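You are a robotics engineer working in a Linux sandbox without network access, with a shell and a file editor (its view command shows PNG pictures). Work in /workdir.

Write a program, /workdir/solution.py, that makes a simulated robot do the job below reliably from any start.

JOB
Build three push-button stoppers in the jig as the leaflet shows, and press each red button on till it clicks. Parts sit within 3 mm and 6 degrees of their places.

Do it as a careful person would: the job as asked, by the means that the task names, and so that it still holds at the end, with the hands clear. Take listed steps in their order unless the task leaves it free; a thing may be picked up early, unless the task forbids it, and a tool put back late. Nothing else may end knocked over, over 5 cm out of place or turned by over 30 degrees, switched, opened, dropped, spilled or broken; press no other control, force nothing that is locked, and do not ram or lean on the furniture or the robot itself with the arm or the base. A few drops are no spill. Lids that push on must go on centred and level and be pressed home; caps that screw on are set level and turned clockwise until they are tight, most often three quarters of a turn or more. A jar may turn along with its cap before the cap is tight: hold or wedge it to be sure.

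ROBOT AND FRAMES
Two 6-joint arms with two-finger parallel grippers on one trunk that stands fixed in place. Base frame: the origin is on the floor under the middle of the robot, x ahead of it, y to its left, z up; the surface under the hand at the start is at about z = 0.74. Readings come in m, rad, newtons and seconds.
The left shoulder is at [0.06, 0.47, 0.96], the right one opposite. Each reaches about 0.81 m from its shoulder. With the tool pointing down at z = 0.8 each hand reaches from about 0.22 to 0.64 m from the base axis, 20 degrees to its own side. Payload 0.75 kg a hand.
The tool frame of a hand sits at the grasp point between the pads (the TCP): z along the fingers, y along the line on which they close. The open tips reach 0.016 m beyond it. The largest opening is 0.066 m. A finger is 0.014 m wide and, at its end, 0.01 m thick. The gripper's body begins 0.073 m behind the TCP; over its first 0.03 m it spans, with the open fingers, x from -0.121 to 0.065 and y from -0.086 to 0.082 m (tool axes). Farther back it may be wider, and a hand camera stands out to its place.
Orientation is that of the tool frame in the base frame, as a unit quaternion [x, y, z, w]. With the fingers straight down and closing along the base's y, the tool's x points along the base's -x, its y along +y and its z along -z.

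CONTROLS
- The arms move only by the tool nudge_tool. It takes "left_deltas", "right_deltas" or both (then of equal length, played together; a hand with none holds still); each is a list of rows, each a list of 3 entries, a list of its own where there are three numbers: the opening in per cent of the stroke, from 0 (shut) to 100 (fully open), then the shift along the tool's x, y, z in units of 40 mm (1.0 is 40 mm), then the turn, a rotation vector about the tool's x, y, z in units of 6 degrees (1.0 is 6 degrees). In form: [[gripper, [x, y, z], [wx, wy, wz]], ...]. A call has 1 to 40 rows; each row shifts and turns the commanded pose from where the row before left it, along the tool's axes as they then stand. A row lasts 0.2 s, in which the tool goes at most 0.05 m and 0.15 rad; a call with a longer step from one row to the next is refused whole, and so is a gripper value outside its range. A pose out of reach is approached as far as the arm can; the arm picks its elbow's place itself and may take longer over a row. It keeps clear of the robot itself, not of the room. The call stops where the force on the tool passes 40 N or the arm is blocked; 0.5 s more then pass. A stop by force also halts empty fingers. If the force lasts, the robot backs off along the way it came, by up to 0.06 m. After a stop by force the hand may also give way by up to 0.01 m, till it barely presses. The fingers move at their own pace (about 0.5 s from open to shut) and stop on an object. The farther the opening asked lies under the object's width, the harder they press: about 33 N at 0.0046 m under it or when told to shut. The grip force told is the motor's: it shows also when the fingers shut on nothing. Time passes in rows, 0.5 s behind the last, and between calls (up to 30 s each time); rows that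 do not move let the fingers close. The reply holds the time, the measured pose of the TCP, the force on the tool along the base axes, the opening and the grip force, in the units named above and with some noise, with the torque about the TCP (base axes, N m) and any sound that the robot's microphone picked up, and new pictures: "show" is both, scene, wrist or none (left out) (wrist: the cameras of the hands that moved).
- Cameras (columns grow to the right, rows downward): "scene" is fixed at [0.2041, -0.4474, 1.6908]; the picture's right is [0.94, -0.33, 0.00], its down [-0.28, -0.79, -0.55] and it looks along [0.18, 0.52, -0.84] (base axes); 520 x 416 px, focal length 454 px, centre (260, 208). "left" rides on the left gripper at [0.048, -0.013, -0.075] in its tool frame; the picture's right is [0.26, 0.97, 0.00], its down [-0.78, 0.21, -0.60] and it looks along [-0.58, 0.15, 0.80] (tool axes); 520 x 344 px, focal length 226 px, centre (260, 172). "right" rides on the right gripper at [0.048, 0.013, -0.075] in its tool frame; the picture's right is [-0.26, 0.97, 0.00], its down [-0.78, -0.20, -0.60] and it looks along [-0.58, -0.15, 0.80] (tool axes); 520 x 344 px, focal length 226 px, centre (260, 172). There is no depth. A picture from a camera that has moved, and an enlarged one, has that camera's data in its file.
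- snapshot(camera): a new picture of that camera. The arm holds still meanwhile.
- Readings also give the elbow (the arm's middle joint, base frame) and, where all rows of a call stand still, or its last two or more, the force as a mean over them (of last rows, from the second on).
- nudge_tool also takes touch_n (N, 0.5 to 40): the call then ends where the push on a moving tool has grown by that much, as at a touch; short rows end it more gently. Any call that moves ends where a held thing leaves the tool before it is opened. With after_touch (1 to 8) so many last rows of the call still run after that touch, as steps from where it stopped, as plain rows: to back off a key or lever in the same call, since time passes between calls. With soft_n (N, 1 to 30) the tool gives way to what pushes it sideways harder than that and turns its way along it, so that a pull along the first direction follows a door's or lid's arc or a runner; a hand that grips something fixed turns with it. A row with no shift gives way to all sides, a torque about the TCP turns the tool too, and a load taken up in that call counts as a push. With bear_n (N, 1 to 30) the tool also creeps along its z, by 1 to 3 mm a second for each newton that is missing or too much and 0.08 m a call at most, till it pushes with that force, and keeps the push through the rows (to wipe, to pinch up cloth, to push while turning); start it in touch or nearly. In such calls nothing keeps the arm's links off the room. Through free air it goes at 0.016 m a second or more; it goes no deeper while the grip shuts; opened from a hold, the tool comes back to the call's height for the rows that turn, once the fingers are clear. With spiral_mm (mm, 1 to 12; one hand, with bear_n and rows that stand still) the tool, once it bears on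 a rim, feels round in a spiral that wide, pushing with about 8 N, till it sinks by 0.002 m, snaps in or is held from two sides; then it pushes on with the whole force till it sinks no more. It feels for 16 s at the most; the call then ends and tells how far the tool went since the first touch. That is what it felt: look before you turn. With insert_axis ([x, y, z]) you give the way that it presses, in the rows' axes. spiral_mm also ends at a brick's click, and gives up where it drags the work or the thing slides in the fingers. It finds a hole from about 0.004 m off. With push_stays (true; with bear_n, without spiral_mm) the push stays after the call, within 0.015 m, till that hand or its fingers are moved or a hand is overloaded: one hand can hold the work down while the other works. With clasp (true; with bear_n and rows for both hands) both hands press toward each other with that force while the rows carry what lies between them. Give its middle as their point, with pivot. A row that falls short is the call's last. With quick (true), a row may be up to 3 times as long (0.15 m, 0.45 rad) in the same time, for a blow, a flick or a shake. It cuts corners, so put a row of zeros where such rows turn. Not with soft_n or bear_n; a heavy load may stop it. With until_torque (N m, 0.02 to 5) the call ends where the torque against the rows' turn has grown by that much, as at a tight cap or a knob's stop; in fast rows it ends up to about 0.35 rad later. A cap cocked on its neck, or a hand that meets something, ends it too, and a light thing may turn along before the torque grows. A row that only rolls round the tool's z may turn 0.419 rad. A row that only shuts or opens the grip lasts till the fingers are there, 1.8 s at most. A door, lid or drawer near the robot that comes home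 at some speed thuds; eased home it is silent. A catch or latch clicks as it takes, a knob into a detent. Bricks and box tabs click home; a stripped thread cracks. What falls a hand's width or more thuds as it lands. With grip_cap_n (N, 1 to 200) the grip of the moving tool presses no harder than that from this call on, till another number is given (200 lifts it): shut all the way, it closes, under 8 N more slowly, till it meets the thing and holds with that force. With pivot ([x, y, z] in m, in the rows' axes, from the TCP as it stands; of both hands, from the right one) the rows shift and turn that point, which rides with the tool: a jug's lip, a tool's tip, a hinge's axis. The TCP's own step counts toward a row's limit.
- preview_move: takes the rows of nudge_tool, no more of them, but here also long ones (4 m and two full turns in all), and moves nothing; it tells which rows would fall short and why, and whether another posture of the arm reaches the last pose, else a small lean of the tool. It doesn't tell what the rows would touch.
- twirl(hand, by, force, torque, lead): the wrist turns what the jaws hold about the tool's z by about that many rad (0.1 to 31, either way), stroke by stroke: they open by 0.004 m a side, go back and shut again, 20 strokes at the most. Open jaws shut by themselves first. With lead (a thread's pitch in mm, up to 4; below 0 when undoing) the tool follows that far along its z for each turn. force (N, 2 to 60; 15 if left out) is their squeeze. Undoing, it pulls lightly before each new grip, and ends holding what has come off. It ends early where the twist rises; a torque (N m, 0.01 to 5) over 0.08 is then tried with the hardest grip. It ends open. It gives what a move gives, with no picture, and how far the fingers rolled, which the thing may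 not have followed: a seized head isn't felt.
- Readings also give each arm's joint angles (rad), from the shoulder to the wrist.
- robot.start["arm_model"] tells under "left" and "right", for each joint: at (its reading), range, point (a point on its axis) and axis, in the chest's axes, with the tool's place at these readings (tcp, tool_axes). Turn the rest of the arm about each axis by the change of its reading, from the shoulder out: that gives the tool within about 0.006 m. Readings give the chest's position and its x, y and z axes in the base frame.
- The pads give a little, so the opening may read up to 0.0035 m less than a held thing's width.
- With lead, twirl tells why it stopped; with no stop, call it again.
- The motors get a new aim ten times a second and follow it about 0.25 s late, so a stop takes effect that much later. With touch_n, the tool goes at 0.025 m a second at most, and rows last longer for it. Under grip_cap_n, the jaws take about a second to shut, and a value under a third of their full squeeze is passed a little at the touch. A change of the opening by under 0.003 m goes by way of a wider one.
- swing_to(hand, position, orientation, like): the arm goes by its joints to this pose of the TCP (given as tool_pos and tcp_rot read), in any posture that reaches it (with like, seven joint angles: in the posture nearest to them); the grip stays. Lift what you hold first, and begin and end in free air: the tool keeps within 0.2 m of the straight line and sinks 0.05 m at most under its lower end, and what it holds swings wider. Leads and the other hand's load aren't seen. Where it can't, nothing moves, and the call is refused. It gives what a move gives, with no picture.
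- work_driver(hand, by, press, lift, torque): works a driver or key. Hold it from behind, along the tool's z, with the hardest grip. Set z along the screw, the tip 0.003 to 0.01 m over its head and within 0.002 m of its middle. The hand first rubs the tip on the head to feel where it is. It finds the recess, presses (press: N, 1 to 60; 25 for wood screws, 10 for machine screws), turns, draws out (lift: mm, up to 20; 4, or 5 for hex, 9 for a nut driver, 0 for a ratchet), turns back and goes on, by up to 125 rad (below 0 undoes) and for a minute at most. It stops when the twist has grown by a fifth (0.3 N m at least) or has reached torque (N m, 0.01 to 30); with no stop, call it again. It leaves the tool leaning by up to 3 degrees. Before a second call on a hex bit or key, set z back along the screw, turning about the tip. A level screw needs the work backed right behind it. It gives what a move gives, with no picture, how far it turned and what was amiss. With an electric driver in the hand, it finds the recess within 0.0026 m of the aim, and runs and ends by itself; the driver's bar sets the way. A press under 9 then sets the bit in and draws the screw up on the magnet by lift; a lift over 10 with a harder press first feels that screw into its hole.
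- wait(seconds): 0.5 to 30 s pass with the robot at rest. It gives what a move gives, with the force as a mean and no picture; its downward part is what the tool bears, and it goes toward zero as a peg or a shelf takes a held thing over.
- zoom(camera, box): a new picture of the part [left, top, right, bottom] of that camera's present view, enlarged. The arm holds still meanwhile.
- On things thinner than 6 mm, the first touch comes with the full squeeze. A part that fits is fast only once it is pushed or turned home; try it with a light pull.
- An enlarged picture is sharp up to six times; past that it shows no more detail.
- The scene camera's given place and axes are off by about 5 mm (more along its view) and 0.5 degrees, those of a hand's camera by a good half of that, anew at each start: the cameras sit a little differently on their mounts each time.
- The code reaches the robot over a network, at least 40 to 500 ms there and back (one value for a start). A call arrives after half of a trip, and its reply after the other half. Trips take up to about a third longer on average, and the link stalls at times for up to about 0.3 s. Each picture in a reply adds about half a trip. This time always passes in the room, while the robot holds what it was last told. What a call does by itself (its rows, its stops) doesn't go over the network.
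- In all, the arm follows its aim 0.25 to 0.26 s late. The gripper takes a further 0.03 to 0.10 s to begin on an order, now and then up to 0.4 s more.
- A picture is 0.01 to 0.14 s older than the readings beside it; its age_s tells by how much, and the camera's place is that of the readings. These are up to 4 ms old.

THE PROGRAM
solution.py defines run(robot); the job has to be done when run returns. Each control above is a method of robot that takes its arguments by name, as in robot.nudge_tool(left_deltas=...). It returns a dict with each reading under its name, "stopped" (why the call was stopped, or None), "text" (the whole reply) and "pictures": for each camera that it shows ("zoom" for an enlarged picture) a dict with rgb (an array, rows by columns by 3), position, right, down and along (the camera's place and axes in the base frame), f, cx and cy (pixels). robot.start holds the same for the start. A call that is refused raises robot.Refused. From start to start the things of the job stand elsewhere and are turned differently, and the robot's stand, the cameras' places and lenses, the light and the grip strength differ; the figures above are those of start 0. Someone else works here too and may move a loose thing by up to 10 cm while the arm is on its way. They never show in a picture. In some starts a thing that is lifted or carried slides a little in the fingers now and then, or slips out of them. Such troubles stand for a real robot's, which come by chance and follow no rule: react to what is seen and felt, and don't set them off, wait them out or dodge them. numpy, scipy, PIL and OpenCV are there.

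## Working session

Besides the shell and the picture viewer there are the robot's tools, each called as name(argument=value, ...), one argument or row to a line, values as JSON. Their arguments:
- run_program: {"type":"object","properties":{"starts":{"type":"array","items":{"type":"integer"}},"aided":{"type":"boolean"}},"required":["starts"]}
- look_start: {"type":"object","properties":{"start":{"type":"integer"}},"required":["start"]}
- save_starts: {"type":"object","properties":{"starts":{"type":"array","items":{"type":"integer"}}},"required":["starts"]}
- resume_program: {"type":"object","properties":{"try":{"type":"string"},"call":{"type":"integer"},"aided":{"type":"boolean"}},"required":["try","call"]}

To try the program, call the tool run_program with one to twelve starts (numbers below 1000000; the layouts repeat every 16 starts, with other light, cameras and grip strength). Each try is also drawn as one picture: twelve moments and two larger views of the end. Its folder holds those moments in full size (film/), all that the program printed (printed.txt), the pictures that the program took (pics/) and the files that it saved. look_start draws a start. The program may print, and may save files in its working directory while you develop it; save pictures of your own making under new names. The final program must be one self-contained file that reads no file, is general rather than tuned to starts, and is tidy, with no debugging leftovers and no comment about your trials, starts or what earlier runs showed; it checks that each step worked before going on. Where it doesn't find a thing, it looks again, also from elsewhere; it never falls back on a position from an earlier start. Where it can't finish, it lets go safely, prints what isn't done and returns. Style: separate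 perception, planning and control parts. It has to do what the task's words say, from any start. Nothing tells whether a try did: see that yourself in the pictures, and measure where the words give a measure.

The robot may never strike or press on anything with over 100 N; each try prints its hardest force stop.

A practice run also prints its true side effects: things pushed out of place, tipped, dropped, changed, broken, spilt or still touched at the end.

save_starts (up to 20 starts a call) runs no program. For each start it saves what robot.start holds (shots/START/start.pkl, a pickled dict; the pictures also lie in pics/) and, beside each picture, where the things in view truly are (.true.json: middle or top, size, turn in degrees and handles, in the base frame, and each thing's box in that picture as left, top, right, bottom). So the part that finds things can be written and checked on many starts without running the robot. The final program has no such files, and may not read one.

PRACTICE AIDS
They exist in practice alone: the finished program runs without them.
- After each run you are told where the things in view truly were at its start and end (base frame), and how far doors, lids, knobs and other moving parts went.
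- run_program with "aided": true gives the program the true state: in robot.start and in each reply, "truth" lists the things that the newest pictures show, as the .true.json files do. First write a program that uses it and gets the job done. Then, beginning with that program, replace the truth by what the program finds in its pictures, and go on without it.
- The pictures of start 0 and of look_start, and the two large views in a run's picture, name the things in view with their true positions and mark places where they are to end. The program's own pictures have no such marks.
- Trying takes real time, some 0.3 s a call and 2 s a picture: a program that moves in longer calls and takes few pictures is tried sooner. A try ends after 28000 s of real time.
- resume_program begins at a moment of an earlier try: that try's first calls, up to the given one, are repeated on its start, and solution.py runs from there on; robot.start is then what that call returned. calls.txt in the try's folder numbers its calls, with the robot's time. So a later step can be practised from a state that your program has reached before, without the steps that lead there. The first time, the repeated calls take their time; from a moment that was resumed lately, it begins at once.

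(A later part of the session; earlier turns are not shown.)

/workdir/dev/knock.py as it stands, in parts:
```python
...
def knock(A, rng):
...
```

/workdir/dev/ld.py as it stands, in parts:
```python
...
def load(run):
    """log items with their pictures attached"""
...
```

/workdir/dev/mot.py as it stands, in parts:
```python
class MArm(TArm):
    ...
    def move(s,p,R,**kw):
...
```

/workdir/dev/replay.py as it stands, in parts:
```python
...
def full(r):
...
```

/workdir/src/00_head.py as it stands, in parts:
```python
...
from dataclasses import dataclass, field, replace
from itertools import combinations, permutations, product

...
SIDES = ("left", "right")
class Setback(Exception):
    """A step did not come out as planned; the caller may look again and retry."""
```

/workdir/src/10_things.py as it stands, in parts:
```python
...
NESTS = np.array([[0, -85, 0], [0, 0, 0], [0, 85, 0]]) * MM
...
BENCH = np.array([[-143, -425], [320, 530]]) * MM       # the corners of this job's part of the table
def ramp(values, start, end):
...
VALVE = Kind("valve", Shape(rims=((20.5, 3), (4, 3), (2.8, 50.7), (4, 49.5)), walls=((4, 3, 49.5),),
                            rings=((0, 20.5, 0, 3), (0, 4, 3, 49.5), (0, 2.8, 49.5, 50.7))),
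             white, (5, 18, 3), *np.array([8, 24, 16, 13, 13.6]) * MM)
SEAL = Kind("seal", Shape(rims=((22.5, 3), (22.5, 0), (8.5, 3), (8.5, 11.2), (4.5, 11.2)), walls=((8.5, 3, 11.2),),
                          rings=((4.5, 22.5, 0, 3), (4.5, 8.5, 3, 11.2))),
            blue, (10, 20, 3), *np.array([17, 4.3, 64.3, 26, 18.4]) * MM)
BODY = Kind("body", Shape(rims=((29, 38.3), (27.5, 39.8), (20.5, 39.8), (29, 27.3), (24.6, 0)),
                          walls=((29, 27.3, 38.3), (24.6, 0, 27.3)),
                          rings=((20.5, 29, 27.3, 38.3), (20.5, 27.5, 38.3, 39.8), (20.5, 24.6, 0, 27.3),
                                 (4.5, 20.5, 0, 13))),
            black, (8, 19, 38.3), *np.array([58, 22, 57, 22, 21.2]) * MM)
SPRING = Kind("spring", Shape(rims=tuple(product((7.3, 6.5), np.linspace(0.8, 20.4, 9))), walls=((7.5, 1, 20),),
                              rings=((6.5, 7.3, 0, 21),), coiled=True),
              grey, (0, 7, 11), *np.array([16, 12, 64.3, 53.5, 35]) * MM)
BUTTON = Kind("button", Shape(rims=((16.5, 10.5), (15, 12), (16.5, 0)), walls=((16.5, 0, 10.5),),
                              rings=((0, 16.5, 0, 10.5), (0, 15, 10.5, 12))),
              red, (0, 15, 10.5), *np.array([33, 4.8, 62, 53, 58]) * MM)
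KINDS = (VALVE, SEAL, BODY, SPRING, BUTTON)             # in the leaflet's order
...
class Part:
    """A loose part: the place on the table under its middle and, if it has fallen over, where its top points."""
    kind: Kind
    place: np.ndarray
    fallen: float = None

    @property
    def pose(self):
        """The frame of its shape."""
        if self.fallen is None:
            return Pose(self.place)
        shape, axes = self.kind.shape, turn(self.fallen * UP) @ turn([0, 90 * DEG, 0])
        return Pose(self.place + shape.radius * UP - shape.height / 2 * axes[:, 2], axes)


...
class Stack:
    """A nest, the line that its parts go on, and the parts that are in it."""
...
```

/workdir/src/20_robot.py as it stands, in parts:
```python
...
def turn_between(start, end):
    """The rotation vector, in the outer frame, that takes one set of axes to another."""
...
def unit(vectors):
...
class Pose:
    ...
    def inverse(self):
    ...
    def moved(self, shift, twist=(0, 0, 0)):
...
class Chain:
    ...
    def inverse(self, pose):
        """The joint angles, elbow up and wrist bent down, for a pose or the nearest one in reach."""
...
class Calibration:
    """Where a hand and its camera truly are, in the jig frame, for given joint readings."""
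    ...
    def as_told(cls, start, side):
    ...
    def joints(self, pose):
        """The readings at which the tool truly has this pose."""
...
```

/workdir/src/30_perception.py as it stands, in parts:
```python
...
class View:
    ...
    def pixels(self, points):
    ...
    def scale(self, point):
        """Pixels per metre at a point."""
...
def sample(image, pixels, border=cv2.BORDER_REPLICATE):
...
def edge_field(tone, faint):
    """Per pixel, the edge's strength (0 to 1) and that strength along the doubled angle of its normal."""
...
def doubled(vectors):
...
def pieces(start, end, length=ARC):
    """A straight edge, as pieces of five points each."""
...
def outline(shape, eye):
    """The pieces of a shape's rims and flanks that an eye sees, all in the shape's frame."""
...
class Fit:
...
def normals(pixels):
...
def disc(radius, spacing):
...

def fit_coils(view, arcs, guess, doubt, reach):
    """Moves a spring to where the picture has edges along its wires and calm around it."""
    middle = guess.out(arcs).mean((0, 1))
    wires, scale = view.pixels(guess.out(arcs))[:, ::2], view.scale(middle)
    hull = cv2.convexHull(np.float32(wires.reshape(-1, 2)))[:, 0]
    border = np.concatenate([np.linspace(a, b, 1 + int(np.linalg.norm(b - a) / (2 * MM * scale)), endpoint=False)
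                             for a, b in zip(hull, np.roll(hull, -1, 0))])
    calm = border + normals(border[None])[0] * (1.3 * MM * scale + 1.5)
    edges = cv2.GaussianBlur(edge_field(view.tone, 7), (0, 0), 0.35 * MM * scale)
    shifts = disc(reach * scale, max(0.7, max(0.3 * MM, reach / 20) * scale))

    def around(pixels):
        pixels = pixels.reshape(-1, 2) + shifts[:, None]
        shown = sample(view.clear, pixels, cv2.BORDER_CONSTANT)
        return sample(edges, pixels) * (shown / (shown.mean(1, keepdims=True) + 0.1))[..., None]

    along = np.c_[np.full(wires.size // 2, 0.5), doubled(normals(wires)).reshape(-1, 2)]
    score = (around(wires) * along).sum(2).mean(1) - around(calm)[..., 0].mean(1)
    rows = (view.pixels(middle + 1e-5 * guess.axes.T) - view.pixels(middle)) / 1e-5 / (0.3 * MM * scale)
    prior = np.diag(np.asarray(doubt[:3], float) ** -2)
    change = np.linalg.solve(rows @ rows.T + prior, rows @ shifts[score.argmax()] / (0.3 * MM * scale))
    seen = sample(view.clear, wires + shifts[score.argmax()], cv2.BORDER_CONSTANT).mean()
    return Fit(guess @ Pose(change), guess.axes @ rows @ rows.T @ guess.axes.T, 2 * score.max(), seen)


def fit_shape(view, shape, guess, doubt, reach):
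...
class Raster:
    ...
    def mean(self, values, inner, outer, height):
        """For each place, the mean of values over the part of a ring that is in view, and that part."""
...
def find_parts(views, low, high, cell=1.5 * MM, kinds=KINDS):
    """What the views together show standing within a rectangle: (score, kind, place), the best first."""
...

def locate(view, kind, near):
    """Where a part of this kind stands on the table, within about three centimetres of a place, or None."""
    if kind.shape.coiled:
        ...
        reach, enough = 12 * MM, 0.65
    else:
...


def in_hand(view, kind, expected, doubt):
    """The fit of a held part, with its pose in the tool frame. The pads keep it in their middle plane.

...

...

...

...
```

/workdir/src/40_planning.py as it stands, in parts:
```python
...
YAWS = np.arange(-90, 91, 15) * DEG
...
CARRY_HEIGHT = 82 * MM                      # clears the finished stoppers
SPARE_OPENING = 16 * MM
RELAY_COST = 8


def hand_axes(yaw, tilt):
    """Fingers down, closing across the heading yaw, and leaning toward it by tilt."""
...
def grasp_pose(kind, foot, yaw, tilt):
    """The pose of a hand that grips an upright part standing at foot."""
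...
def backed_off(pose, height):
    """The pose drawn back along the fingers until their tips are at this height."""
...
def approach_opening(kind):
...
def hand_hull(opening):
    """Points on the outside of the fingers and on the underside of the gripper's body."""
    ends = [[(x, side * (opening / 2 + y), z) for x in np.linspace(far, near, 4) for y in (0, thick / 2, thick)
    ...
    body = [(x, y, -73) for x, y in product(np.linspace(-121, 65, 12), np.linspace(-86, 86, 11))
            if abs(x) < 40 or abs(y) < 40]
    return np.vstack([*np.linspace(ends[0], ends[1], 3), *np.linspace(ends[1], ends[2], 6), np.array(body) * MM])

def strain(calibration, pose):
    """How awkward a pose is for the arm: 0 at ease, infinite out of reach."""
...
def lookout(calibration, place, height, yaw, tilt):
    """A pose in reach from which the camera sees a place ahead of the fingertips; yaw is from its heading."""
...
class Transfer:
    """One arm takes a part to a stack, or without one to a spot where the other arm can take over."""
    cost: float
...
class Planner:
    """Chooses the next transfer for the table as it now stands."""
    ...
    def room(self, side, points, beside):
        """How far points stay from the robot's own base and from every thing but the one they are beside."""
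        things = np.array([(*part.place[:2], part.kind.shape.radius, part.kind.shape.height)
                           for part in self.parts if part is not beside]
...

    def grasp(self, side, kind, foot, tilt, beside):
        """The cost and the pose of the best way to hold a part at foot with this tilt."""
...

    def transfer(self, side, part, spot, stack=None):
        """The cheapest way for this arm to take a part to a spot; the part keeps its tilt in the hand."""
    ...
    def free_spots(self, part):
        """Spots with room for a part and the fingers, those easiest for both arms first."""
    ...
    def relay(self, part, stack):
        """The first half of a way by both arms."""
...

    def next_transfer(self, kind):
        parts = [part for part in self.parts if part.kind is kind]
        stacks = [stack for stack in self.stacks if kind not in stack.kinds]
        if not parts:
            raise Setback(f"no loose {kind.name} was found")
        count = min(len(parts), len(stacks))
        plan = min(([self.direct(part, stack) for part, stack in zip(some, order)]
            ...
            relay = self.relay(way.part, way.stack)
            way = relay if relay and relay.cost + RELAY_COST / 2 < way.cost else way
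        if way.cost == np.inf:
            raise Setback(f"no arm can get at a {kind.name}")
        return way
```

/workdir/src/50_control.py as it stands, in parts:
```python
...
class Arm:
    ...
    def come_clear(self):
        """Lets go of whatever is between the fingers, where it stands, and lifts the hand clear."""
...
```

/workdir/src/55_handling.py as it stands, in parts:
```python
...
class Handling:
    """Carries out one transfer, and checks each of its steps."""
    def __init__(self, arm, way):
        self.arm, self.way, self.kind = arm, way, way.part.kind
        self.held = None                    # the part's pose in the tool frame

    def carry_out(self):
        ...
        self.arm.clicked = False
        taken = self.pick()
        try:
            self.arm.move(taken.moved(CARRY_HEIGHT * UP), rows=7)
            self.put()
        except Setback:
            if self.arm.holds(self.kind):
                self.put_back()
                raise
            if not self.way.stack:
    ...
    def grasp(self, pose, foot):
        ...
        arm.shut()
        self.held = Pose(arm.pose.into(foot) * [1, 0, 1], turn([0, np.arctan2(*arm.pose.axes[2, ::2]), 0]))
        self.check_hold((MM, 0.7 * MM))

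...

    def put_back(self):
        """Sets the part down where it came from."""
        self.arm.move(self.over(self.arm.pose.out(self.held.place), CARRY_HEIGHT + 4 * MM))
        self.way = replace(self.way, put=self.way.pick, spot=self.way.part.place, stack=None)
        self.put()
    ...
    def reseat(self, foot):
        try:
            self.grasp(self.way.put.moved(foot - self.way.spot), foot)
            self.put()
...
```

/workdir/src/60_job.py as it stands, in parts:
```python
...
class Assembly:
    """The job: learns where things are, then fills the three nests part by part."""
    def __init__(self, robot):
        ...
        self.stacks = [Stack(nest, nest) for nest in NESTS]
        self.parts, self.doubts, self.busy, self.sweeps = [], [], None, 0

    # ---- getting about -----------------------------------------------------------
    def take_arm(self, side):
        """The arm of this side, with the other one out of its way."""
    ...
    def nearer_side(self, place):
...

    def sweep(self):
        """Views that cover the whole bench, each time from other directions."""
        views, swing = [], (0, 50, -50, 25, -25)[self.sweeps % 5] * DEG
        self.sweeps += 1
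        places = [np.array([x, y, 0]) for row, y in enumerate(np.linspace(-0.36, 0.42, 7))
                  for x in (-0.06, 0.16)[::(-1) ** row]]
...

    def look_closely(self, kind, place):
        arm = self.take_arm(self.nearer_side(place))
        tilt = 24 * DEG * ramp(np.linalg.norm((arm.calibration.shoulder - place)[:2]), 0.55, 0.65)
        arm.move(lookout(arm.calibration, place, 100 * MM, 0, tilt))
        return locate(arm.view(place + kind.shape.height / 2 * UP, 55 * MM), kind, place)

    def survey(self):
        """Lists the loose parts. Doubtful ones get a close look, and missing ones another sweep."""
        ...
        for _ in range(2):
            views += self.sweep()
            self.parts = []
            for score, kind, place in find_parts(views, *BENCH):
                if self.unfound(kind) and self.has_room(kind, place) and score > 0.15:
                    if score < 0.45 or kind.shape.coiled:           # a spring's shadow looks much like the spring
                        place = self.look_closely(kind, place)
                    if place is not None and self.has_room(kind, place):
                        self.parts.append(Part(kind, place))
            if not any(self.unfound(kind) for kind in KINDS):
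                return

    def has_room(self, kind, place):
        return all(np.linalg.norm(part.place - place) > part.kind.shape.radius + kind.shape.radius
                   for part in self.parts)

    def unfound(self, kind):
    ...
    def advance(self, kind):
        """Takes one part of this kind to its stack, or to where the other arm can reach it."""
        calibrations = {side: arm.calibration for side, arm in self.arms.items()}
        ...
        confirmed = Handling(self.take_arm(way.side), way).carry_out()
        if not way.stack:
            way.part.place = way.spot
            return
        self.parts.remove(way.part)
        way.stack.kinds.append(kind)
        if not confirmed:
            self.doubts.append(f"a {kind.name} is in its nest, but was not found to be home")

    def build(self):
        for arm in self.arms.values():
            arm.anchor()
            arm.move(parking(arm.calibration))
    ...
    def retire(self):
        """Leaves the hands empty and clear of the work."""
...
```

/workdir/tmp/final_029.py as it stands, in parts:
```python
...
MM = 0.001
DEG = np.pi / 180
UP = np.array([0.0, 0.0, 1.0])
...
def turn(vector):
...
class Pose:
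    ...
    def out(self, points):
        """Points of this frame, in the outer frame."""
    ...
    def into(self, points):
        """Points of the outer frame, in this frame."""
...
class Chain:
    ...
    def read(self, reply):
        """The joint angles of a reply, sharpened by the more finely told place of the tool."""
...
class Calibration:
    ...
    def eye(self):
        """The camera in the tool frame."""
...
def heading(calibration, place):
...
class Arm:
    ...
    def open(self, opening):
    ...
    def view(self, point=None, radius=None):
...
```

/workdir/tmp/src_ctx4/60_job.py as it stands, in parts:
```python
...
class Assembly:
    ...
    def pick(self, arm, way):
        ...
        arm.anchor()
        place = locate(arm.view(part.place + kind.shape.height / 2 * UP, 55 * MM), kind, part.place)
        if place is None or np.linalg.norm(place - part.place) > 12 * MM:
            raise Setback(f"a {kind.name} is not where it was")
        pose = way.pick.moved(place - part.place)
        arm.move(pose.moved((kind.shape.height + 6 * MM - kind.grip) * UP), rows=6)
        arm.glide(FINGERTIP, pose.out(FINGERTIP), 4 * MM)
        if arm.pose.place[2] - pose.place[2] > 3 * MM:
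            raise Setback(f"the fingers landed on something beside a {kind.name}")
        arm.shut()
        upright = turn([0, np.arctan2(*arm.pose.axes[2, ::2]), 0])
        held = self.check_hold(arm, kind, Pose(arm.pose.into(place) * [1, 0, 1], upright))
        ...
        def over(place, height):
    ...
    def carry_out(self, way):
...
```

```bash
cd /workdir && cp -r src tmp/src_ctx7 && python3 - <<'EOF'
import re
def sub(f, old, new, n=1):
    s=open(f).read(); assert s.count(old)==n,(f,old,s.count(old)); open(f,'w').write(s.replace(old,new))

# ---- things
sub('src/10_things.py','''    """A loose part: the place on the table under its middle and, if it has fallen over, where its top points."""
    kind: Kind
    place: np.ndarray
    fallen: float = None

    @property
    def pose(self):
        """The frame of its shape."""
        if self.fallen is None:
            return Pose(self.place)
        shape, axes = self.kind.shape, turn(self.fallen * UP) @ turn([0, 90 * DEG, 0])
        return Pose(self.place + shape.radius * UP - shape.height / 2 * axes[:, 2], axes)
''','''    """A loose part: the place on the table under its middle and, if it has fallen over, its axis' heading."""
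    kind: Kind
    place: np.ndarray
    fallen: float = None

    @property
    def upright(self):
        return self.fallen is None

    @property
    def radius(self):
        """Of the circle that it takes up on the table."""
        return np.hypot(self.kind.shape.radius, 0 if self.upright else self.kind.shape.height / 2)

    @property
    def pose(self):
        """The frame of its shape."""
        if self.upright:
            return Pose(self.place)
        shape, axes = self.kind.shape, turn(self.fallen * UP) @ turn([0, 90 * DEG, 0])
        return Pose(self.place + shape.radius * UP - shape.height / 2 * axes[:, 2], axes)
''')

# ---- perception
s=open('src/30_perception.py').read()
a=s.index('def locate('); b=s.index('def in_hand(')
s=s[:a]+'''def least_coiled(view, part):
    """How plainly wires show in the faintest third of a spring's length. A lone edge fails this test."""
    arcs = outline(part.kind.shape, part.pose.into(view.eye.place))
    wires = view.pixels(part.pose.out(arcs))
    agreement = (sample(wire_edges(view, part.place), wires) * along_wires(wires)).sum(2).mean(1)
    thirds = np.int32(3 * arcs[:, 2, 2] / part.kind.shape.height)
    return min(agreement[thirds == third].mean() for third in set(thirds))


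def best_match(view, guesses, reach):
    """The support of the guessed loose part that fits best, and that part moved along the table to fit."""
    best = 0.0, guesses[0] if guesses else None
    for part in guesses:
        doubt = [reach, reach, MM] if part.upright else [0.1 * MM, reach, reach]
        fit = fit_shape(view, part.kind.shape, part.pose, doubt + [0.005] * 3, reach)
        if fit.seen > 0.6 and fit.support > best[0]:
            best = fit.support, replace(part, place=part.place + fit.pose.place - part.pose.place)
    return best


def match(view, part):
    """How well such a part is seen within about three centimetres (0 if it is not), and how it is there."""
    if not part.kind.shape.coiled:
        found = find_parts([view], part.place[:2] - 60 * MM, part.place[:2] + 60 * MM, MM, [part.kind])
        places = [place for _, _, place in found if np.linalg.norm(place - part.place) < 30 * MM][:1]
        support, part = best_match(view, [replace(part, place=place) for place in places], 4 * MM)
        return support * (support > 0.45), part
    if part.upright:
        shifts = [np.zeros(3)] + [turn(angle * DEG * UP) @ [20 * MM, 0, 0] for angle in range(0, 360, 60)]
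        support, part = best_match(view, [replace(part, place=part.place + shift) for shift in shifts], 12 * MM)
        return support * (support > 0.65), part
    for twists, reach in ((range(-80, 81, 20), 30 * MM), (range(-15, 16, 5), 3 * MM)):
        support, part = best_match(view, [replace(part, fallen=part.fallen + twist * DEG) for twist in twists], reach)
    return support * (support > 0.4 and least_coiled(view, part) > 0.3), part


def locate(view, *guesses):
    """The loose part that the view shows about one of the guessed ones, or None."""
    support, part = max((match(view, guess) for guess in guesses), key=lambda found: found[0])
    return part if support else None


'''+s[b:]
open('src/30_perception.py','w').write(s)
sub('src/30_perception.py','''def fit_coils(view, arcs, guess, doubt, reach):''','''def wire_edges(view, place):
    return cv2.GaussianBlur(edge_field(view.tone, 7), (0, 0), 0.35 * MM * view.scale(place))


def along_wires(wires):
    """Weights for an edge field that favour edges running along these pieces."""
    return np.dstack([np.full(wires.shape[:2], 0.5), doubled(normals(wires))])


def fit_coils(view, arcs, guess, doubt, reach):''')
sub('src/30_perception.py','''    edges = cv2.GaussianBlur(edge_field(view.tone, 7), (0, 0), 0.35 * MM * scale)
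    shifts = disc(reach * scale, max(0.7, max(0.3 * MM, reach / 20) * scale))
''','''    edges = wire_edges(view, middle)
    shifts = disc(reach * scale, max(0.7, max(0.3 * MM, reach / 40) * scale))
''')
sub('src/30_perception.py','''    along = np.c_[np.full(wires.size // 2, 0.5), doubled(normals(wires)).reshape(-1, 2)]
    score = (around(wires) * along).sum(2).mean(1) - around(calm)[..., 0].mean(1)
''','''    score = (around(wires) * along_wires(wires).reshape(-1, 3)).sum(2).mean(1) - around(calm)[..., 0].mean(1)
''')
EOF
diff tmp/src_ctx5/30_perception.py src/30_perception.py | head -30; grep -n "shifts = disc(reach \* scale" tmp/final_029.py; cat tmp/p1.py
```

```text
180a181,189
> def wire_edges(view, place):
>     return cv2.GaussianBlur(edge_field(view.tone, 7), (0, 0), 0.35 * MM * view.scale(place))
> 
> 
> def along_wires(wires):
>     """Weights for an edge field that favour edges running along these pieces."""
>     return np.dstack([np.full(wires.shape[:2], 0.5), doubled(normals(wires))])
> 
> 
189,190c198,199
<     edges = cv2.GaussianBlur(edge_field(view.tone, 7), (0, 0), 0.35 * MM * scale)
<     shifts = disc(reach * scale, max(0.7, 0.3 * MM * scale))
---
>     edges = wire_edges(view, middle)
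>     shifts = disc(reach * scale, max(0.7, max(0.3 * MM, reach / 40) * scale))
197,198c206
<     along = np.c_[np.full(wires.size // 2, 0.5), doubled(normals(wires)).reshape(-1, 2)]
<     score = (around(wires) * along).sum(2).mean(1) - around(calm)[..., 0].mean(1)
---
>     score = (around(wires) * along_wires(wires).reshape(-1, 3)).sum(2).mean(1) - around(calm)[..., 0].mean(1)
257c265
<     if kind is not SPRING:
---
>     if not kind.shape.coiled:
367,376c375,414
< def locate(view, kind, near):
<     """Where a part of this kind stands on the table, within about a centimetre of a place, or None."""
<     reach = 12 * MM
<     if kind is not SPRING:
512:    shifts = disc(reach * scale, max(0.7, 0.3 * MM * scale))
exec(open('dev/lib.py').read())
LAY=pickle.load(open('tmp/lay.pkl','rb')); K={k.name:k for k in KINDS}; st=pickle.load(open('shots/0/start.pkl','rb'))
for l,(J,L) in LAY.items():
    cal={s:replace(Calibration.as_told(st,s),values=np.r_[-J,np.zeros(15)]) for s in SIDES}; parts=[Part(K[k],np.r_[p,0]-J) for k,p in L]; stacks=[Stack(n,n) for n in NESTS]; o=''; t=time.time()
    for k in KINDS:
        for it in range(7):
            if all(k in s.kinds for s in stacks): break
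            P=Planner(cal,parts,stacks)
            try: w=P.next_transfer(k)
            except Setback as e: o+=f' [{e}]'; break
            tilt=np.degrees(np.arcsin(-w.pick.axes[2,0])); room=P.room(w.side,w.pick.out(hand_hull(approach_opening(k))),w.part)
            o+=f' {k.name[:2]}{w.side[0].upper()}{tilt:.0f}'+(f'(c{w.cost:.0f} r{room*1e3:.0f})' if w.cost>4 else '')+('' if w.stack else '>')
            if w.stack: w.stack.kinds.append(k); parts.remove(w.part)
            else: w.part.place=w.spot
    print(l,o,round(time.time()-t))
```

```bash
cd /workdir && python3 - <<'EOF'
def sub(f, old, new, n=1):
    s=open(f).read(); assert s.count(old)==n,(f,old,s.count(old)); open(f,'w').write(s.replace(old,new))
P='src/40_planning.py'
sub(P,'''RELAY_COST = 8
''','''RELAY_COST = 8
FALLEN_GRIP = 3 * MM                        # a fallen spring is gripped this low
RIGHTING_TILTS = np.array([(-30, 50), (-30, 42), (-20, 50), (50, -30), (42, -30), (50, -20)]) * DEG     # from, to
''')
sub(P,'''    """Points on the outside of the fingers and on the underside of the gripper's body."""''','''    """Points on the outside of the fingers and of the gripper's body."""''')
sub(P,'''            if abs(x) < 40 or abs(y) < 40]
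''','''            if abs(x) < 40 or abs(y) < 40] + list(product([65], [-35, 0, 35], [-88, -103, -125, -150]))
''')
sub(P,'''    """One arm takes a part to a stack, or without one to a spot where the other arm can take over."""''',
'''    """One arm takes a part to a stack or, without one, to a spot from where it is easier to go on."""''')
sub(P,'''(*part.place[:2], part.kind.shape.radius, part.kind.shape.height)''','''(*part.place[:2], part.radius, part.kind.shape.height)''')
s=open(P).read()
a=s.index('    def grasp(self'); b=s.index('    def transfer(self')
s=s[:a]+'''    def easiest(self, side, kind, foot, tilt, yaws, beside):
        """The cost and the pose of the best grasp with this tilt and one of the yaws, given as (cost, yaw)."""
        calibration, hull, options = self.calibrations[side], hand_hull(approach_opening(kind)), []
        for cost, yaw in yaws:
            pose = grasp_pose(kind, foot, yaw, tilt)
            room = self.room(side, pose.out(hull), beside)
            if room > 0 and self.room(side, backed_off(pose, CARRY_HEIGHT).out(hull), beside) > 0:
                options.append((cost + (tilt / 0.35) ** 2 + 6 * ramp(room, 12 * MM, 0) ** 2, pose))
        best = np.inf, None
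        for cost, pose in sorted(options, key=lambda option: option[0]):
            if cost < best[0]:
                cost += strain(calibration, pose)
            if cost < best[0]:
                cost += strain(calibration, pose.moved((CARRY_HEIGHT - foot[2]) * UP))
            best = min(best, (cost, pose), key=lambda option: option[0])
        return best

    def grasp(self, side, kind, foot, tilt, beside):
        """The cost and the pose of the best way to hold an upright part at foot with this tilt."""
        key = side, tuple(foot), tilt, id(beside)
        if key not in self.known:
            yaws = zip(0.3 * YAWS ** 2, heading(self.calibrations[side], foot) + YAWS)
            self.known[key] = self.easiest(side, kind, foot, tilt, yaws, beside)
        return self.known[key]

'''+s[b:]
open(P,'w').write(s)
sub(P,'''    def next_transfer(self, kind):
        parts = [part for part in self.parts if part.kind is kind]
        stacks = [stack for stack in self.stacks if kind not in stack.kinds]
        if not parts:
            raise Setback(f"no loose {kind.name} was found")
        count''','''    def righting(self, part):
        """Stands a fallen part up: the hand grips across it tilted one way, and lets go tilted the other way."""
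        kind, spots, ways = replace(part.kind, grip=FALLEN_GRIP), self.free_spots(part)[:200:8], []
        across = [(30 * skew ** 2, part.fallen + end + skew)
                  for end, skew in product((0, np.pi), np.arange(-24, 25, 8) * DEG)]
        for side, (pick_tilt, put_tilt) in product(SIDES, RIGHTING_TILTS):
            pick_cost, pick = self.easiest(side, kind, part.place, pick_tilt, across, part)
            lean = 90 * DEG - abs(put_tilt - pick_tilt)             # is left to it, and it rocks upright by itself
            for spot in np.add(spots, kind.shape.radius * np.sin(lean) * UP) if pick else ():
                put_cost, put = self.grasp(side, kind, spot, put_tilt, part)
                ways.append(Transfer(pick_cost + put_cost + 60 * lean ** 2, side, part, pick, put, spot))
        return min(ways, key=lambda way: way.cost, default=None)

    def delivery(self, parts, stacks):
        """The easiest transfer of the best way to share these parts out among these stacks."""
        count''')
sub(P,'''            way = relay if relay and relay.cost + RELAY_COST / 2 < way.cost else way
        if way.cost == np.inf:
''','''            return relay if relay and relay.cost + RELAY_COST / 2 < way.cost else way
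        return way

    def next_transfer(self, kind):
        parts = [part for part in self.parts if part.kind is kind]
        if not parts:
            raise Setback(f"no loose {kind.name} was found")
        upright = [part for part in parts if part.upright]
        way = (self.delivery(upright, [stack for stack in self.stacks if kind not in stack.kinds]) if upright
               else self.righting(parts[0]))
        if not way or way.cost == np.inf:
''')

H='src/55_handling.py'
sub(H,'''        self.held = None                    # the part's pose in the tool frame
''','''        self.held = None                    # the part's pose in the tool frame
''')
sub(H,'''        taken = self.pick()
        try:
''','''        taken = self.pick()
        origin = taken.out(self.held.place)
        try:
''')
sub(H,'''                self.put_back()
''','''                self.put_back(origin)
''')
sub(H,'''        place = locate(arm.view(part.place + kind.shape.height / 2 * UP, 55 * MM), kind, part.place)
        if place is None or np.linalg.norm(place - part.place) > 12 * MM:
            raise Setback(f"a {kind.name} is not where it was")
        pose = self.way.pick.moved(place - part.place)
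        self.grasp(pose, place)
        return pose

    def grasp(self, pose, foot):
        """Comes down to a pose around the part, which stands at foot, and grips it."""
''','''        found = locate(arm.view(part.place + kind.shape.height / 2 * UP, 55 * MM), part)
        if (not found or np.linalg.norm(found.place - part.place) > 12 * MM
                or np.linalg.norm(turn_between(part.pose.axes, found.pose.axes)) > 21 * DEG):
            raise Setback(f"a {kind.name} is not where it was")
        pose = found.pose @ part.pose.inverse() @ self.way.pick
        self.grasp(pose, found.pose)
        return pose

    def grasp(self, pose, part_pose):
        """Comes down to a pose around the part and grips it."""
''')
sub(H,'''        self.held = Pose(arm.pose.into(foot) * [1, 0, 1], turn([0, np.arctan2(*arm.pose.axes[2, ::2]), 0]))
''','''        middle, axis = arm.pose.into(part_pose.out(kind.shape.height / 2 * UP)), part_pose.axes[:, 2] @ arm.pose.axes
        axis = unit(axis * [1, 0, 1]) * np.sign(self.way.put.axes[2] @ axis)       # a spring may go either end up
        self.held = Pose(middle * [1, 0, 1] - kind.shape.height / 2 * axis, turn([0, np.arctan2(*axis[::2]), 0]))
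''')
sub(H,'''    def put_back(self):''','''    def put_back(self, origin):''')
sub(H,'''spot=self.way.part.place, stack=None)''','''spot=origin, stack=None)''')
sub(H,'''self.grasp(self.way.put.moved(foot - self.way.spot), foot)''','''self.grasp(self.way.put.moved(foot - self.way.spot), Pose(foot))''')

J='src/60_job.py'
sub(J,'''    def look_closely(self, kind, place):
        arm = self.take_arm(self.nearer_side(place))
        tilt = 24 * DEG * ramp(np.linalg.norm((arm.calibration.shoulder - place)[:2]), 0.55, 0.65)
        arm.move(lookout(arm.calibration, place, 100 * MM, 0, tilt))
        return locate(arm.view(place + kind.shape.height / 2 * UP, 55 * MM), kind, place)
''','''    def look_closely(self, part, swing):
        """The part as a close view shows it, or None. A spring may have fallen over."""
        arm = self.take_arm(self.nearer_side(part.place))
        far = ramp(np.linalg.norm((arm.calibration.shoulder - part.place)[:2]), 0.55, 0.65)
        arm.move(lookout(arm.calibration, part.place, 100 * MM, (1 - far) * swing, far * 24 * DEG))
        guesses = [part, replace(part, fallen=0.0)] if part.kind is SPRING else [part]
        return locate(arm.view(part.place + part.kind.shape.height / 2 * UP, 55 * MM), *guesses)
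''')
sub(J,'''            views += self.sweep()
            self.parts = []
            for score, kind, place in find_parts(views, *BENCH):
                if self.unfound(kind) and self.has_room(kind, place) and score > 0.15:
                    if score < 0.45 or kind.shape.coiled:           # a spring's shadow looks much like the spring
                        place = self.look_closely(kind, place)
                    if place is not None and self.has_room(kind, place):
                        self.parts.append(Part(kind, place))
''','''            swing = next(self.swings)
            views += self.sweep(swing)
            self.parts = []
            for score, kind, place in find_parts(views, *BENCH):
                part = Part(kind, place)
                if self.unfound(kind) and self.has_room(part) and score > 0.15:
                    if score < 0.45 or kind.shape.coiled:           # a spring's shadow looks much like the spring
                        part = self.look_closely(part, swing)
                    if part and self.has_room(part):
                        self.parts.append(part)
''')
sub(J,'''    def has_room(self, kind, place):
        return all(np.linalg.norm(part.place - place) > part.kind.shape.radius + kind.shape.radius
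                   for part in self.parts)
''','''    def has_room(self, part):
        return all(np.linalg.norm(other.place - part.place) > other.kind.shape.radius + part.kind.shape.radius
                   for other in self.parts)
''')
sub(J,'''    def sweep(self):
        """Views that cover the whole bench, each time from other directions."""
        views, swing = [], (0, 50, -50, 25, -25)[self.sweeps % 5] * DEG
        self.sweeps += 1
''','''    def sweep(self, swing):
        """Views that cover the whole bench, with the hand turned by swing from its heading."""
        views = []
''')
sub(J,'''        self.parts, self.doubts, self.busy, self.sweeps = [], [], None, 0
''','''        self.parts, self.doubts, self.busy = [], [], None
        self.swings = cycle(np.array([0, 50, -50, 25, -25]) * DEG)      # each new search looks from elsewhere
''')
sub(J,'''            way.part.place = way.spot
''','''            way.part.place, way.part.fallen = way.spot * [1, 1, 0], None
''')
sub(J,'''        """Takes one part of this kind to its stack, or to where the other arm can reach it."""''','''        """Takes one part of this kind to its stack, or stands it where it is easier to get at."""''')
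sub('src/00_head.py','import combinations, permutations','import combinations, cycle, permutations')
EOF
cat > tmp/p2.py <<'EOF'
exec(open('dev/lib.py').read())
LAY=pickle.load(open('tmp/lay.pkl','rb')); K={k.name:k for k in KINDS}; st=pickle.load(open('shots/0/start.pkl','rb'))
rng=np.random.default_rng(int(sys.argv[1])); res=[]
for l,(J,L) in LAY.items():
    cal={s:replace(Calibration.as_told(st,s),values=np.r_[-J,np.zeros(15)]) for s in SIDES}
    for rep in range(3):
        parts=[Part(K[k],np.r_[p,0]-J) for k,p in L if k in('spring','button')]; stacks=[Stack(n,n,[VALVE,SEAL,BODY]) for n in NESTS]
        sp=[p for p in parts if p.kind is SPRING][rep]; parts=[p for p in parts if p.kind is BUTTON]+[sp]; P=Planner(cal,parts,stacks); p0=sp.place
        while True:
            sp.place=p0+turn(rng.uniform(0,7)*UP)@[rng.uniform(.03,.1),0,0]
            if P.room('left',sp.place[None],sp)>.015 and sp.place[0]>-.13: break
        sp.fallen=rng.uniform(0,np.pi); t=time.time(); w=P.righting(sp)
        r=min(np.linalg.norm((c.shoulder-sp.place)[:2]) for c in cal.values())
        if w is None or w.cost==np.inf: print(l,'FAIL','r',round(r,2),'room',round(P.room('left',sp.place[None],sp)*1e3),'rel',[round(np.degrees(sp.fallen-heading(c,sp.place))%180) for c in cal.values()],w is None); res.append(np.inf); continue
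        res.append(w.cost)
        if len(sys.argv)>2: print(l,w.side,round(w.cost,1),[round(np.degrees(np.arcsin(-p.axes[2,0]))) for p in(w.pick,w.put)],round(time.time()-t,1),end=' | ')
print(np.isfinite(res).mean(),np.percentile(res,[10,50,75]))
EOF
(python3 tmp/p1.py > tmp/p1.new &  python3 tmp/p2.py 1 v; wait); cat tmp/p1.new; nproc
```

```text
0 right 12.5 [-30, 50] 2.5 | 0 right 13.2 [50, -30] 1.5 | 0 right 13.8 [-30, 50] 2.8 | 1 left 12.7 [50, -30] 2.9 | 1 FAIL r 0.45 room 64 rel [95, 139] True
1 FAIL r 0.28 room 64 rel [126, 4] True
2 right 13.7 [-30, 50] 2.7 | 2 right 12.5 [-30, 50] 2.6 | 2 right 13.3 [-30, 50] 4.4 | 3 right 12.1 [50, -30] 4.9 | 3 right 12.1 [-30, 50] 2.4 | 3 right 17.3 [-30, 50] 3.7 | 4 right 11.3 [50, -30] 4.1 | 4 FAIL r 0.61 room 27 rel [9, 98] True
4 right 12.6 [-30, 50] 2.4 | 5 right 12.1 [-30, 50] 2.1 | 5 FAIL r 0.75 room 277 rel [19, 129] True
5 right 12.2 [-30, 50] 3.2 | 6 right 14.2 [-30, 50] 3.0 | 6 right 12.7 [50, -30] 3.0 | 6 right 17.3 [-30, 50] 2.2 | 7 right 15.6 [-30, 50] 3.2 | 7 right 13.7 [-30, 50] 3.4 | 7 right 13.6 [-30, 50] 2.6 | 8 left 16.2 [-30, 50] 4.1 | 8 right 12.3 [-30, 50] 2.4 | 8 right 16.7 [50, -30] 2.1 | 9 right 12.0 [50, -30] 6.9 | 9 FAIL r 0.73 room 74 rel [7, 114] True
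9 right 11.9 [50, -30] 3.7 | 10 right 11.7 [50, -30] 3.5 | 10 right 19.6 [-20, 50] 3.3 | 10 FAIL r 0.74 room 115 rel [4, 112] True
11 right 12.2 [-30, 50] 1.9 | 11 right 18.9 [-20, 50] 0.7 | 11 right 11.7 [50, -30] 2.6 | 12 right 13.2 [-30, 50] 5.4 | 12 FAIL r 0.49 room 16 rel [135, 16] True
12 right 15.8 [-30, 50] 1.4 | 13 right 13.9 [-30, 50] 2.3 | 13 right 16.5 [-20, 50] 2.3 | 13 right 12.6 [-30, 50] 2.5 | 14 right 13.4 [-30, 50] 4.4 | 14 right 10.8 [50, -30] 6.7 | 14 right 12.5 [50, -30] 6.7 | 15 left 12.7 [50, -30] 3.5 | 15 right 14.3 [-30, 50] 1.7 | 15 right 14.0 [-30, 50] 2.6 | 0.8541666666666666 [11.94 13.52 16.57]
Still running in the background as job /tmp/bash_jobs.1000/564578f12f2b (pid 2117).
```

```bash
cd /workdir && sleep 120; cat tmp/p1.new; nproc; uptime
```

```text
0  vaL-0 vaL10 vaL28(c5 r34) seL-0 seL-0 seL15 boR-0 boL-0 boR15 spR-0 spR15 spR32(c5 r11) buR-0 buR15 buR32(c7 r139) 42
1  vaL-0 vaL20 vaR24(c4 r18) seL-0 seL15 seL32(c8 r26) boR-0 boR-0 boL-0 spR-0 spR-5 spR5 buR-0 buR-0 buR5 38
2  vaL-0 vaL-0 vaL-0 seL-0 seL-0 seL-0 boL-0 boR-0 boL15 spR-0 spR15 spL28(c6 r13) buR-10 buR10 buL-5 35
3  vaL-0 vaL-0 vaL10 seL-0 seL-0 seL5 boR-0 boL-0 boL15 spR-0 spL-0 spR15 buR-0 buL-0 buR15 34
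4  vaL-0 vaL-0 vaL-0 seL-0 seL-0 seL-0 boL-0 boL5 boR10 spL-0 spL10 spR10 buL-0 buR10 buL20 28
5  vaL-0 vaL-0 vaL5 seL-0 seL20 [no loose seal was found] boL-0 boL5 boR15 spR-0 spR20 spR28(c5 r83)> spL-0 buR-0 buL-0 buR20 48
6  vaL-0 vaL10 vaR28(c5 r28) seL-0 seR-0 seL15 boR10 boL20 boR20 spR-0 spR5 spR24 buR5 buR-0 buR20 48
7  vaR-0 vaL15 vaR28(c5 r36) seL15 seL-0> seR-0 seL-0> seR-0 boR-0 boR-0 boR-0 spR-0 spR-0 spR-0 buR-0 buR-5 buR10 51
8  vaL-0 vaL-0 vaL10 seL-0 seL-0 seL15 boL-0 boR15 boL28(c4 r15) spR-0 spL-0 spR28(c4 r48) buR-0 buR10 buR28(c6 r121) 41
9  vaL5 vaR10 vaL20 seL5 seL20 seL-0> seR5 boR-0 boR-0 boL10 spR-0 spR-0 spR28(c4 r15) buR-0 buR-0 buR20 56
10  vaL-0 vaR10 vaL10 seR-0 seL-0 seL10 boR-0 boL15 boL20 spR-0 spR5 spR24 buR-0 buR5 buR20 35
11  vaR-0 vaL5 vaL15 seL-0 seR15 seL15 boR-0 boR15 boL28(c5 r66) spR-0 spR-0 spR15 buR-0 buR-0 buR15 43
12  vaL-0 vaR5 vaL10 seL10 seL-5 seL28(c6 r33) boL-0 boR-0 boL15 spR-0 spR-0 spR15 buR-0 buR-0 buR10 54
13  vaL-0 vaL15 vaL-0> vaR-0 seL-0 seR10 seR10 boR-0 boR-0 boL10 spR-0 spR5 spR-10 buR-0 buL-0 buR-0 55
14  vaL-0 vaL-0 vaL-0 seL-0 seL-0 seL-0 boL-0 boL-0 boL5 spR10 spL20 spL20 buL5 buL-5 buL15 27
15  vaL-0 vaL10 vaL28(c6 r28) seL-0 seR-0 seL10 boR-0 boR-0 boR10 spR-0 spR-0 spL24 buR-0 buR-0 buR15 38
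2
 17:56:30 up  1:36,  0 users,  load average: 0.51, 0.87, 0.91
```

```bash
cd /workdir && cat > tmp/p3.py <<'EOF'
src=open('tmp/p2.py').read()
src=src.replace("w=P.righting(sp)","""w=None
        if (l,rep) not in((1,1),(1,2),(4,1),(12,1)): continue
        print(l,rep,sp.place*1e3,np.degrees(sp.fallen),J,[(p.place*1e3).round() for p in parts[:3]])
        k=replace(SPRING,grip=.003); hull=hand_hull(.032)
        for side in SIDES:
          if np.linalg.norm((cal[side].shoulder-sp.place)[:2])>.7: continue
          for tl in(-30,-20,42,50):
            for end in(0,np.pi):
                p=grasp_pose(k,sp.place,sp.fallen+end,tl*DEG); print('  ',side,tl,round(end),'room',round(P.room(side,p.out(hull),sp)*1e3),round(P.room(side,backed_off(p,CARRY_HEIGHT).out(hull),sp)*1e3),round(strain(cal[side],p),1),round(strain(cal[side],p.moved(.082*UP)),1),cal[side].joints(p))
        continue""")
exec(src[:src.index('print(np.isfinite')])
EOF
python3 tmp/p3.py 1
```

```text
1 1 [-125.36    4.59    0.  ] 24.127505504489655 [ 0.37 -0.07  0.  ] [array([  78., -220.,    0.]), array([  26., -357.,    0.]), array([ -39., -238.,    0.])]
   left -30 0 room -29 31 0.3 0.3 [1.04 1.08 0.9  0.55 1.28 1.27]
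   left -30 3 room -73 1 0.3 0.4 [ 1.41  1.17  0.71 -0.51  1.43 -1.19]
   left -20 0 room -17 43 0.1 0.1 [1.1  1.04 0.93 0.37 1.22 1.38]
   left -20 3 room -48 14 0.1 0.1 [ 1.36  1.09  0.81 -0.35  1.33 -1.26]
   left 42 0 room -52 -14 inf 1.1 [ 1.47  1.29  0.54 -0.69  1.58  1.98]
   left 42 3 room -14 17 0.5 0.5 [ 0.99  1.15  0.84  0.74  1.37 -1.97]
   left 50 0 room -58 -21 inf inf [ 1.5   1.41  0.36 -0.81  1.7   1.95]
   left 50 3 room -14 9 inf 0.7 [ 0.95  1.21  0.77  0.86  1.45 -2.01]
   right -30 0 room -29 31 0.1 0.1 [1.   0.94 1.18 0.28 1.47 0.49]
   right -30 3 room -73 1 1.2 0.6 [ 1.32  0.56  2.01 -1.07  0.46 -1.29]
   right -20 0 room -17 43 0.0 0.0 [1.04 0.82 1.36 0.21 1.25 0.52]
   right -20 3 room -48 14 0.3 0.2 [ 1.26  0.56  1.92 -0.57  0.49 -1.83]
   right 42 0 room -52 -14 inf inf [ 1.4   0.59  2.08 -1.56  0.59  2.39]
   right 42 3 room -14 17 inf 0.1 [ 0.97  1.09  0.95  0.36  1.74 -2.65]
   right 50 0 room -58 -21 inf inf [ 1.45  0.64  2.11 -1.75  0.73  2.62]
   right 50 3 room -14 9 inf 0.2 [ 0.95  1.23  0.75  0.43  1.94 -2.62]
1 2 [-124.65 -198.36    0.  ] 50.47357643748719 [ 0.37 -0.07  0.  ] [array([  78., -220.,    0.]), array([  26., -357.,    0.]), array([ -39., -238.,    0.])]
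   right -30 0 room -14 34 0.0 0.0 [ 0.84  0.58  1.96 -0.02  1.13 -0.03]
   right -30 3 room -57 4 inf inf [0.78 0.29 2.76 3.02 0.43 0.02]
   right -20 0 room -10 49 0.0 0.0 [ 0.83  0.47  2.1  -0.02  0.92 -0.03]
   right -20 3 room -48 14 inf inf [0.8  0.24 2.65 2.84 0.1  0.22]
   right 42 0 room -41 -7 inf inf [0.75 0.44 2.84 3.03 0.87 3.12]
   right 42 3 room 6 38 inf inf [ 0.84  0.7   1.81 -0.03  1.37  3.12]
   right 50 0 room -52 -16 inf inf [0.73 0.64 2.84 3.02 1.2  3.09]
   right 50 3 room -10 25 inf inf [ 0.84  0.8   1.69 -0.03  1.52  3.12]
4 1 [131.9  -69.72   0.  ] 147.53280944146988 [0.39 0.14 0.  ] [array([ 155., -107.,    0.]), array([94., 70.,  0.]), array([  18., -220.,    0.])]
   left -30 0 room -29 34 inf inf [ 0.75  0.85  1.37 -0.23  0.41 -2.78]
   left -30 3 room 8 66 inf inf [0.69 1.33 0.36 0.07 1.97 0.14]
   left -20 0 room -17 44 inf inf [ 0.74  0.92  1.16 -0.09  0.72 -2.92]
   left -20 3 room 10 68 inf inf [0.7  1.31 0.36 0.05 1.82 0.14]
   left 42 0 room 5 63 inf inf [ 0.69  1.36  0.36  0.1   2.15 -3.  ]
   left 42 3 room -9 26 inf inf [ 0.76  0.82  1.54 -1.13  0.14  1.27]
   left 50 0 room 4 62 inf inf [ 0.69  1.39  0.36  0.12  2.26 -2.99]
   left 50 3 room -15 18 inf inf [ 0.77  0.82  1.63 -2.4   0.23  2.55]
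12 1 [-61.4  -25.71   0.  ] 72.29452029993314 [ 0.4  -0.04  0.  ] [array([ 186., -378.,    0.]), array([124., -93.,   0.]), array([  52., -204.,    0.])]
   left -30 0 room -25 14 0.4 0.3 [0.95 0.93 1.21 0.61 0.77 1.81]
   left -30 3 room -6 17 inf inf [ 1.21  1.34  0.36 -0.33  1.86 -0.7 ]
   left -20 0 room -13 15 0.1 0.1 [1.   0.97 1.07 0.34 0.91 2.07]
   left -20 3 room -6 17 inf inf [ 1.17  1.31  0.36 -0.23  1.74 -0.71]
   left 42 0 room -6 21 inf inf [ 1.23  1.37  0.36 -0.46  2.    2.43]
   left 42 3 room -26 10 1.0 0.8 [ 0.9   0.92  1.32  1.    0.72 -1.71]
   left 50 0 room -7 20 inf inf [ 1.25  1.39  0.36 -0.54  2.09  2.41]
   left 50 3 room -26 9 inf 1.3 [ 0.86  0.93  1.38  1.27  0.75 -1.97]
   right -30 0 room -25 14 inf 0.9 [ 1.03  1.25  0.55 -0.12  1.86 -0.24]
   right -30 3 room -6 17 inf 0.6 [0.9  0.59 1.93 0.97 0.22 1.87]
   right -20 0 room -13 15 0.0 0.0 [ 1.01  1.03  0.95 -0.08  1.51 -0.23]
   right -20 3 room -6 17 0.3 inf [0.93 0.62 1.8  0.28 0.41 2.57]
   right 42 0 room -6 21 inf inf [ 0.87  0.6   2.05  2.22  0.33 -2.54]
   right 42 3 room -26 10 inf inf [ 1.04  1.38  0.36 -0.17  2.12  2.88]
   right 50 0 room -7 20 inf inf [ 0.84  0.64  2.11  2.48  0.53 -2.83]
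   right 50 3 room -26 9 inf inf [ 1.05  1.4   0.36 -0.21  2.23  2.87]
```

```bash
cd /workdir && python3 - <<'EOF'
def sub(f, old, new, n=1):
    s=open(f).read(); assert s.count(old)==n,(f,old,s.count(old)); open(f,'w').write(s.replace(old,new))
P='src/40_planning.py'
sub(P,'''RIGHTING_TILTS = np.array([(-30, 50), (-30, 42), (-20, 50), (50, -30), (42, -30), (50, -20)]) * DEG     # from, to
''','''# The hand's tilts for taking a fallen spring and for letting it go. The last two only move it to where there is room.
RIGHTING_TILTS = np.array([(-30, 50), (-30, 42), (-20, 50), (50, -30), (42, -30), (50, -20), (0, 0), (20, 20)]) * DEG
''')
sub(P,'''            for spot in np.add(spots, kind.shape.radius * np.sin(lean) * UP) if pick else ():
                put_cost, put = self.grasp(side, kind, spot, put_tilt, part)
                ways.append(Transfer(pick_cost + put_cost + 60 * lean ** 2, side, part, pick, put, spot))
''','''            for spot in spots if pick else ():
                put_cost, put = self.grasp(side, kind, spot, put_tilt, part)
                ways.append(Transfer(pick_cost + put_cost + 60 * lean ** 2, side, part, pick, put,
                                     spot + kind.shape.radius * np.sin(lean) * UP))
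''')
J='src/60_job.py'
sub(J,'''        if not way.stack:
            way.part.place, way.part.fallen = way.spot * [1, 1, 0], None
            return
        self.parts.remove(way.part)
''','''        self.parts.remove(way.part)
        if not way.stack:
            part = self.look_closely(Part(kind, way.spot * [1, 1, 0]), 0)
            if not part or not part.upright:
                raise Setback(f"a {kind.name} does not stand where it was set down")
            self.parts.append(part)
            return
''')
EOF
cat > tmp/main_right.py <<'EOF'
def main(rb):
    A = Assembly(rb); rng = np.random.default_rng(int(rb.start['left_tool_pos'][0] * 1e4) + 1)
    knock(A, rng)
    def truth(): return [(np.round(t['centre'], 3).tolist(), t['tilt']) for t in rb.snapshot(camera='scene')['truth'] if 'spring' in t['name']]
    print('before', truth(), 'call', len(rb.items))
    A.survey(); print('found', [(p.fallen and round(p.fallen / DEG)) for p in A.parts if p.kind is SPRING])
    for _ in range(6):
        F = [p for p in A.parts if not p.upright]
        if not F: break
        ways = [Planner({s: a.calibration for s, a in A.arms.items()}, A.parts, A.stacks).righting(p) for p in F]
        way = min([w for w in ways if w], key=lambda w: w.cost, default=None)
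        if not way: print('no way'); break
        print(way.side, round(way.cost), [round(np.degrees(np.arcsin(-p.axes[2, 0]))) for p in (way.pick, way.put)], 'call', len(rb.items), end=' ')
        try:
            Handling(A.take_arm(way.side), way).carry_out(); A.parts.remove(way.part)
            part = A.look_closely(Part(SPRING, way.spot * [1, 1, 0]), 0)
            print('->', part and (part.fallen, (part.place - way.spot)[:2] * 1e3))
            if part: A.parts.append(part)
        except Setback as e:
            print(e); A.busy.come_clear(); A.survey()
    A.retire(); print('after', truth())
EOF
./build.sh dev/knock.py tmp/main_right.py; python3 tmp/p2.py 1
```

```text
1615 solution.py
1 FAIL r 0.28 room 64 rel [126, 4] True
5 FAIL r 0.75 room 277 rel [19, 129] True
9 FAIL r 0.73 room 74 rel [7, 114] True
10 FAIL r 0.74 room 115 rel [4, 112] True
12 FAIL r 0.49 room 16 rel [135, 16] True
0.8958333333333334 [11.94 13.52 16.58]
```

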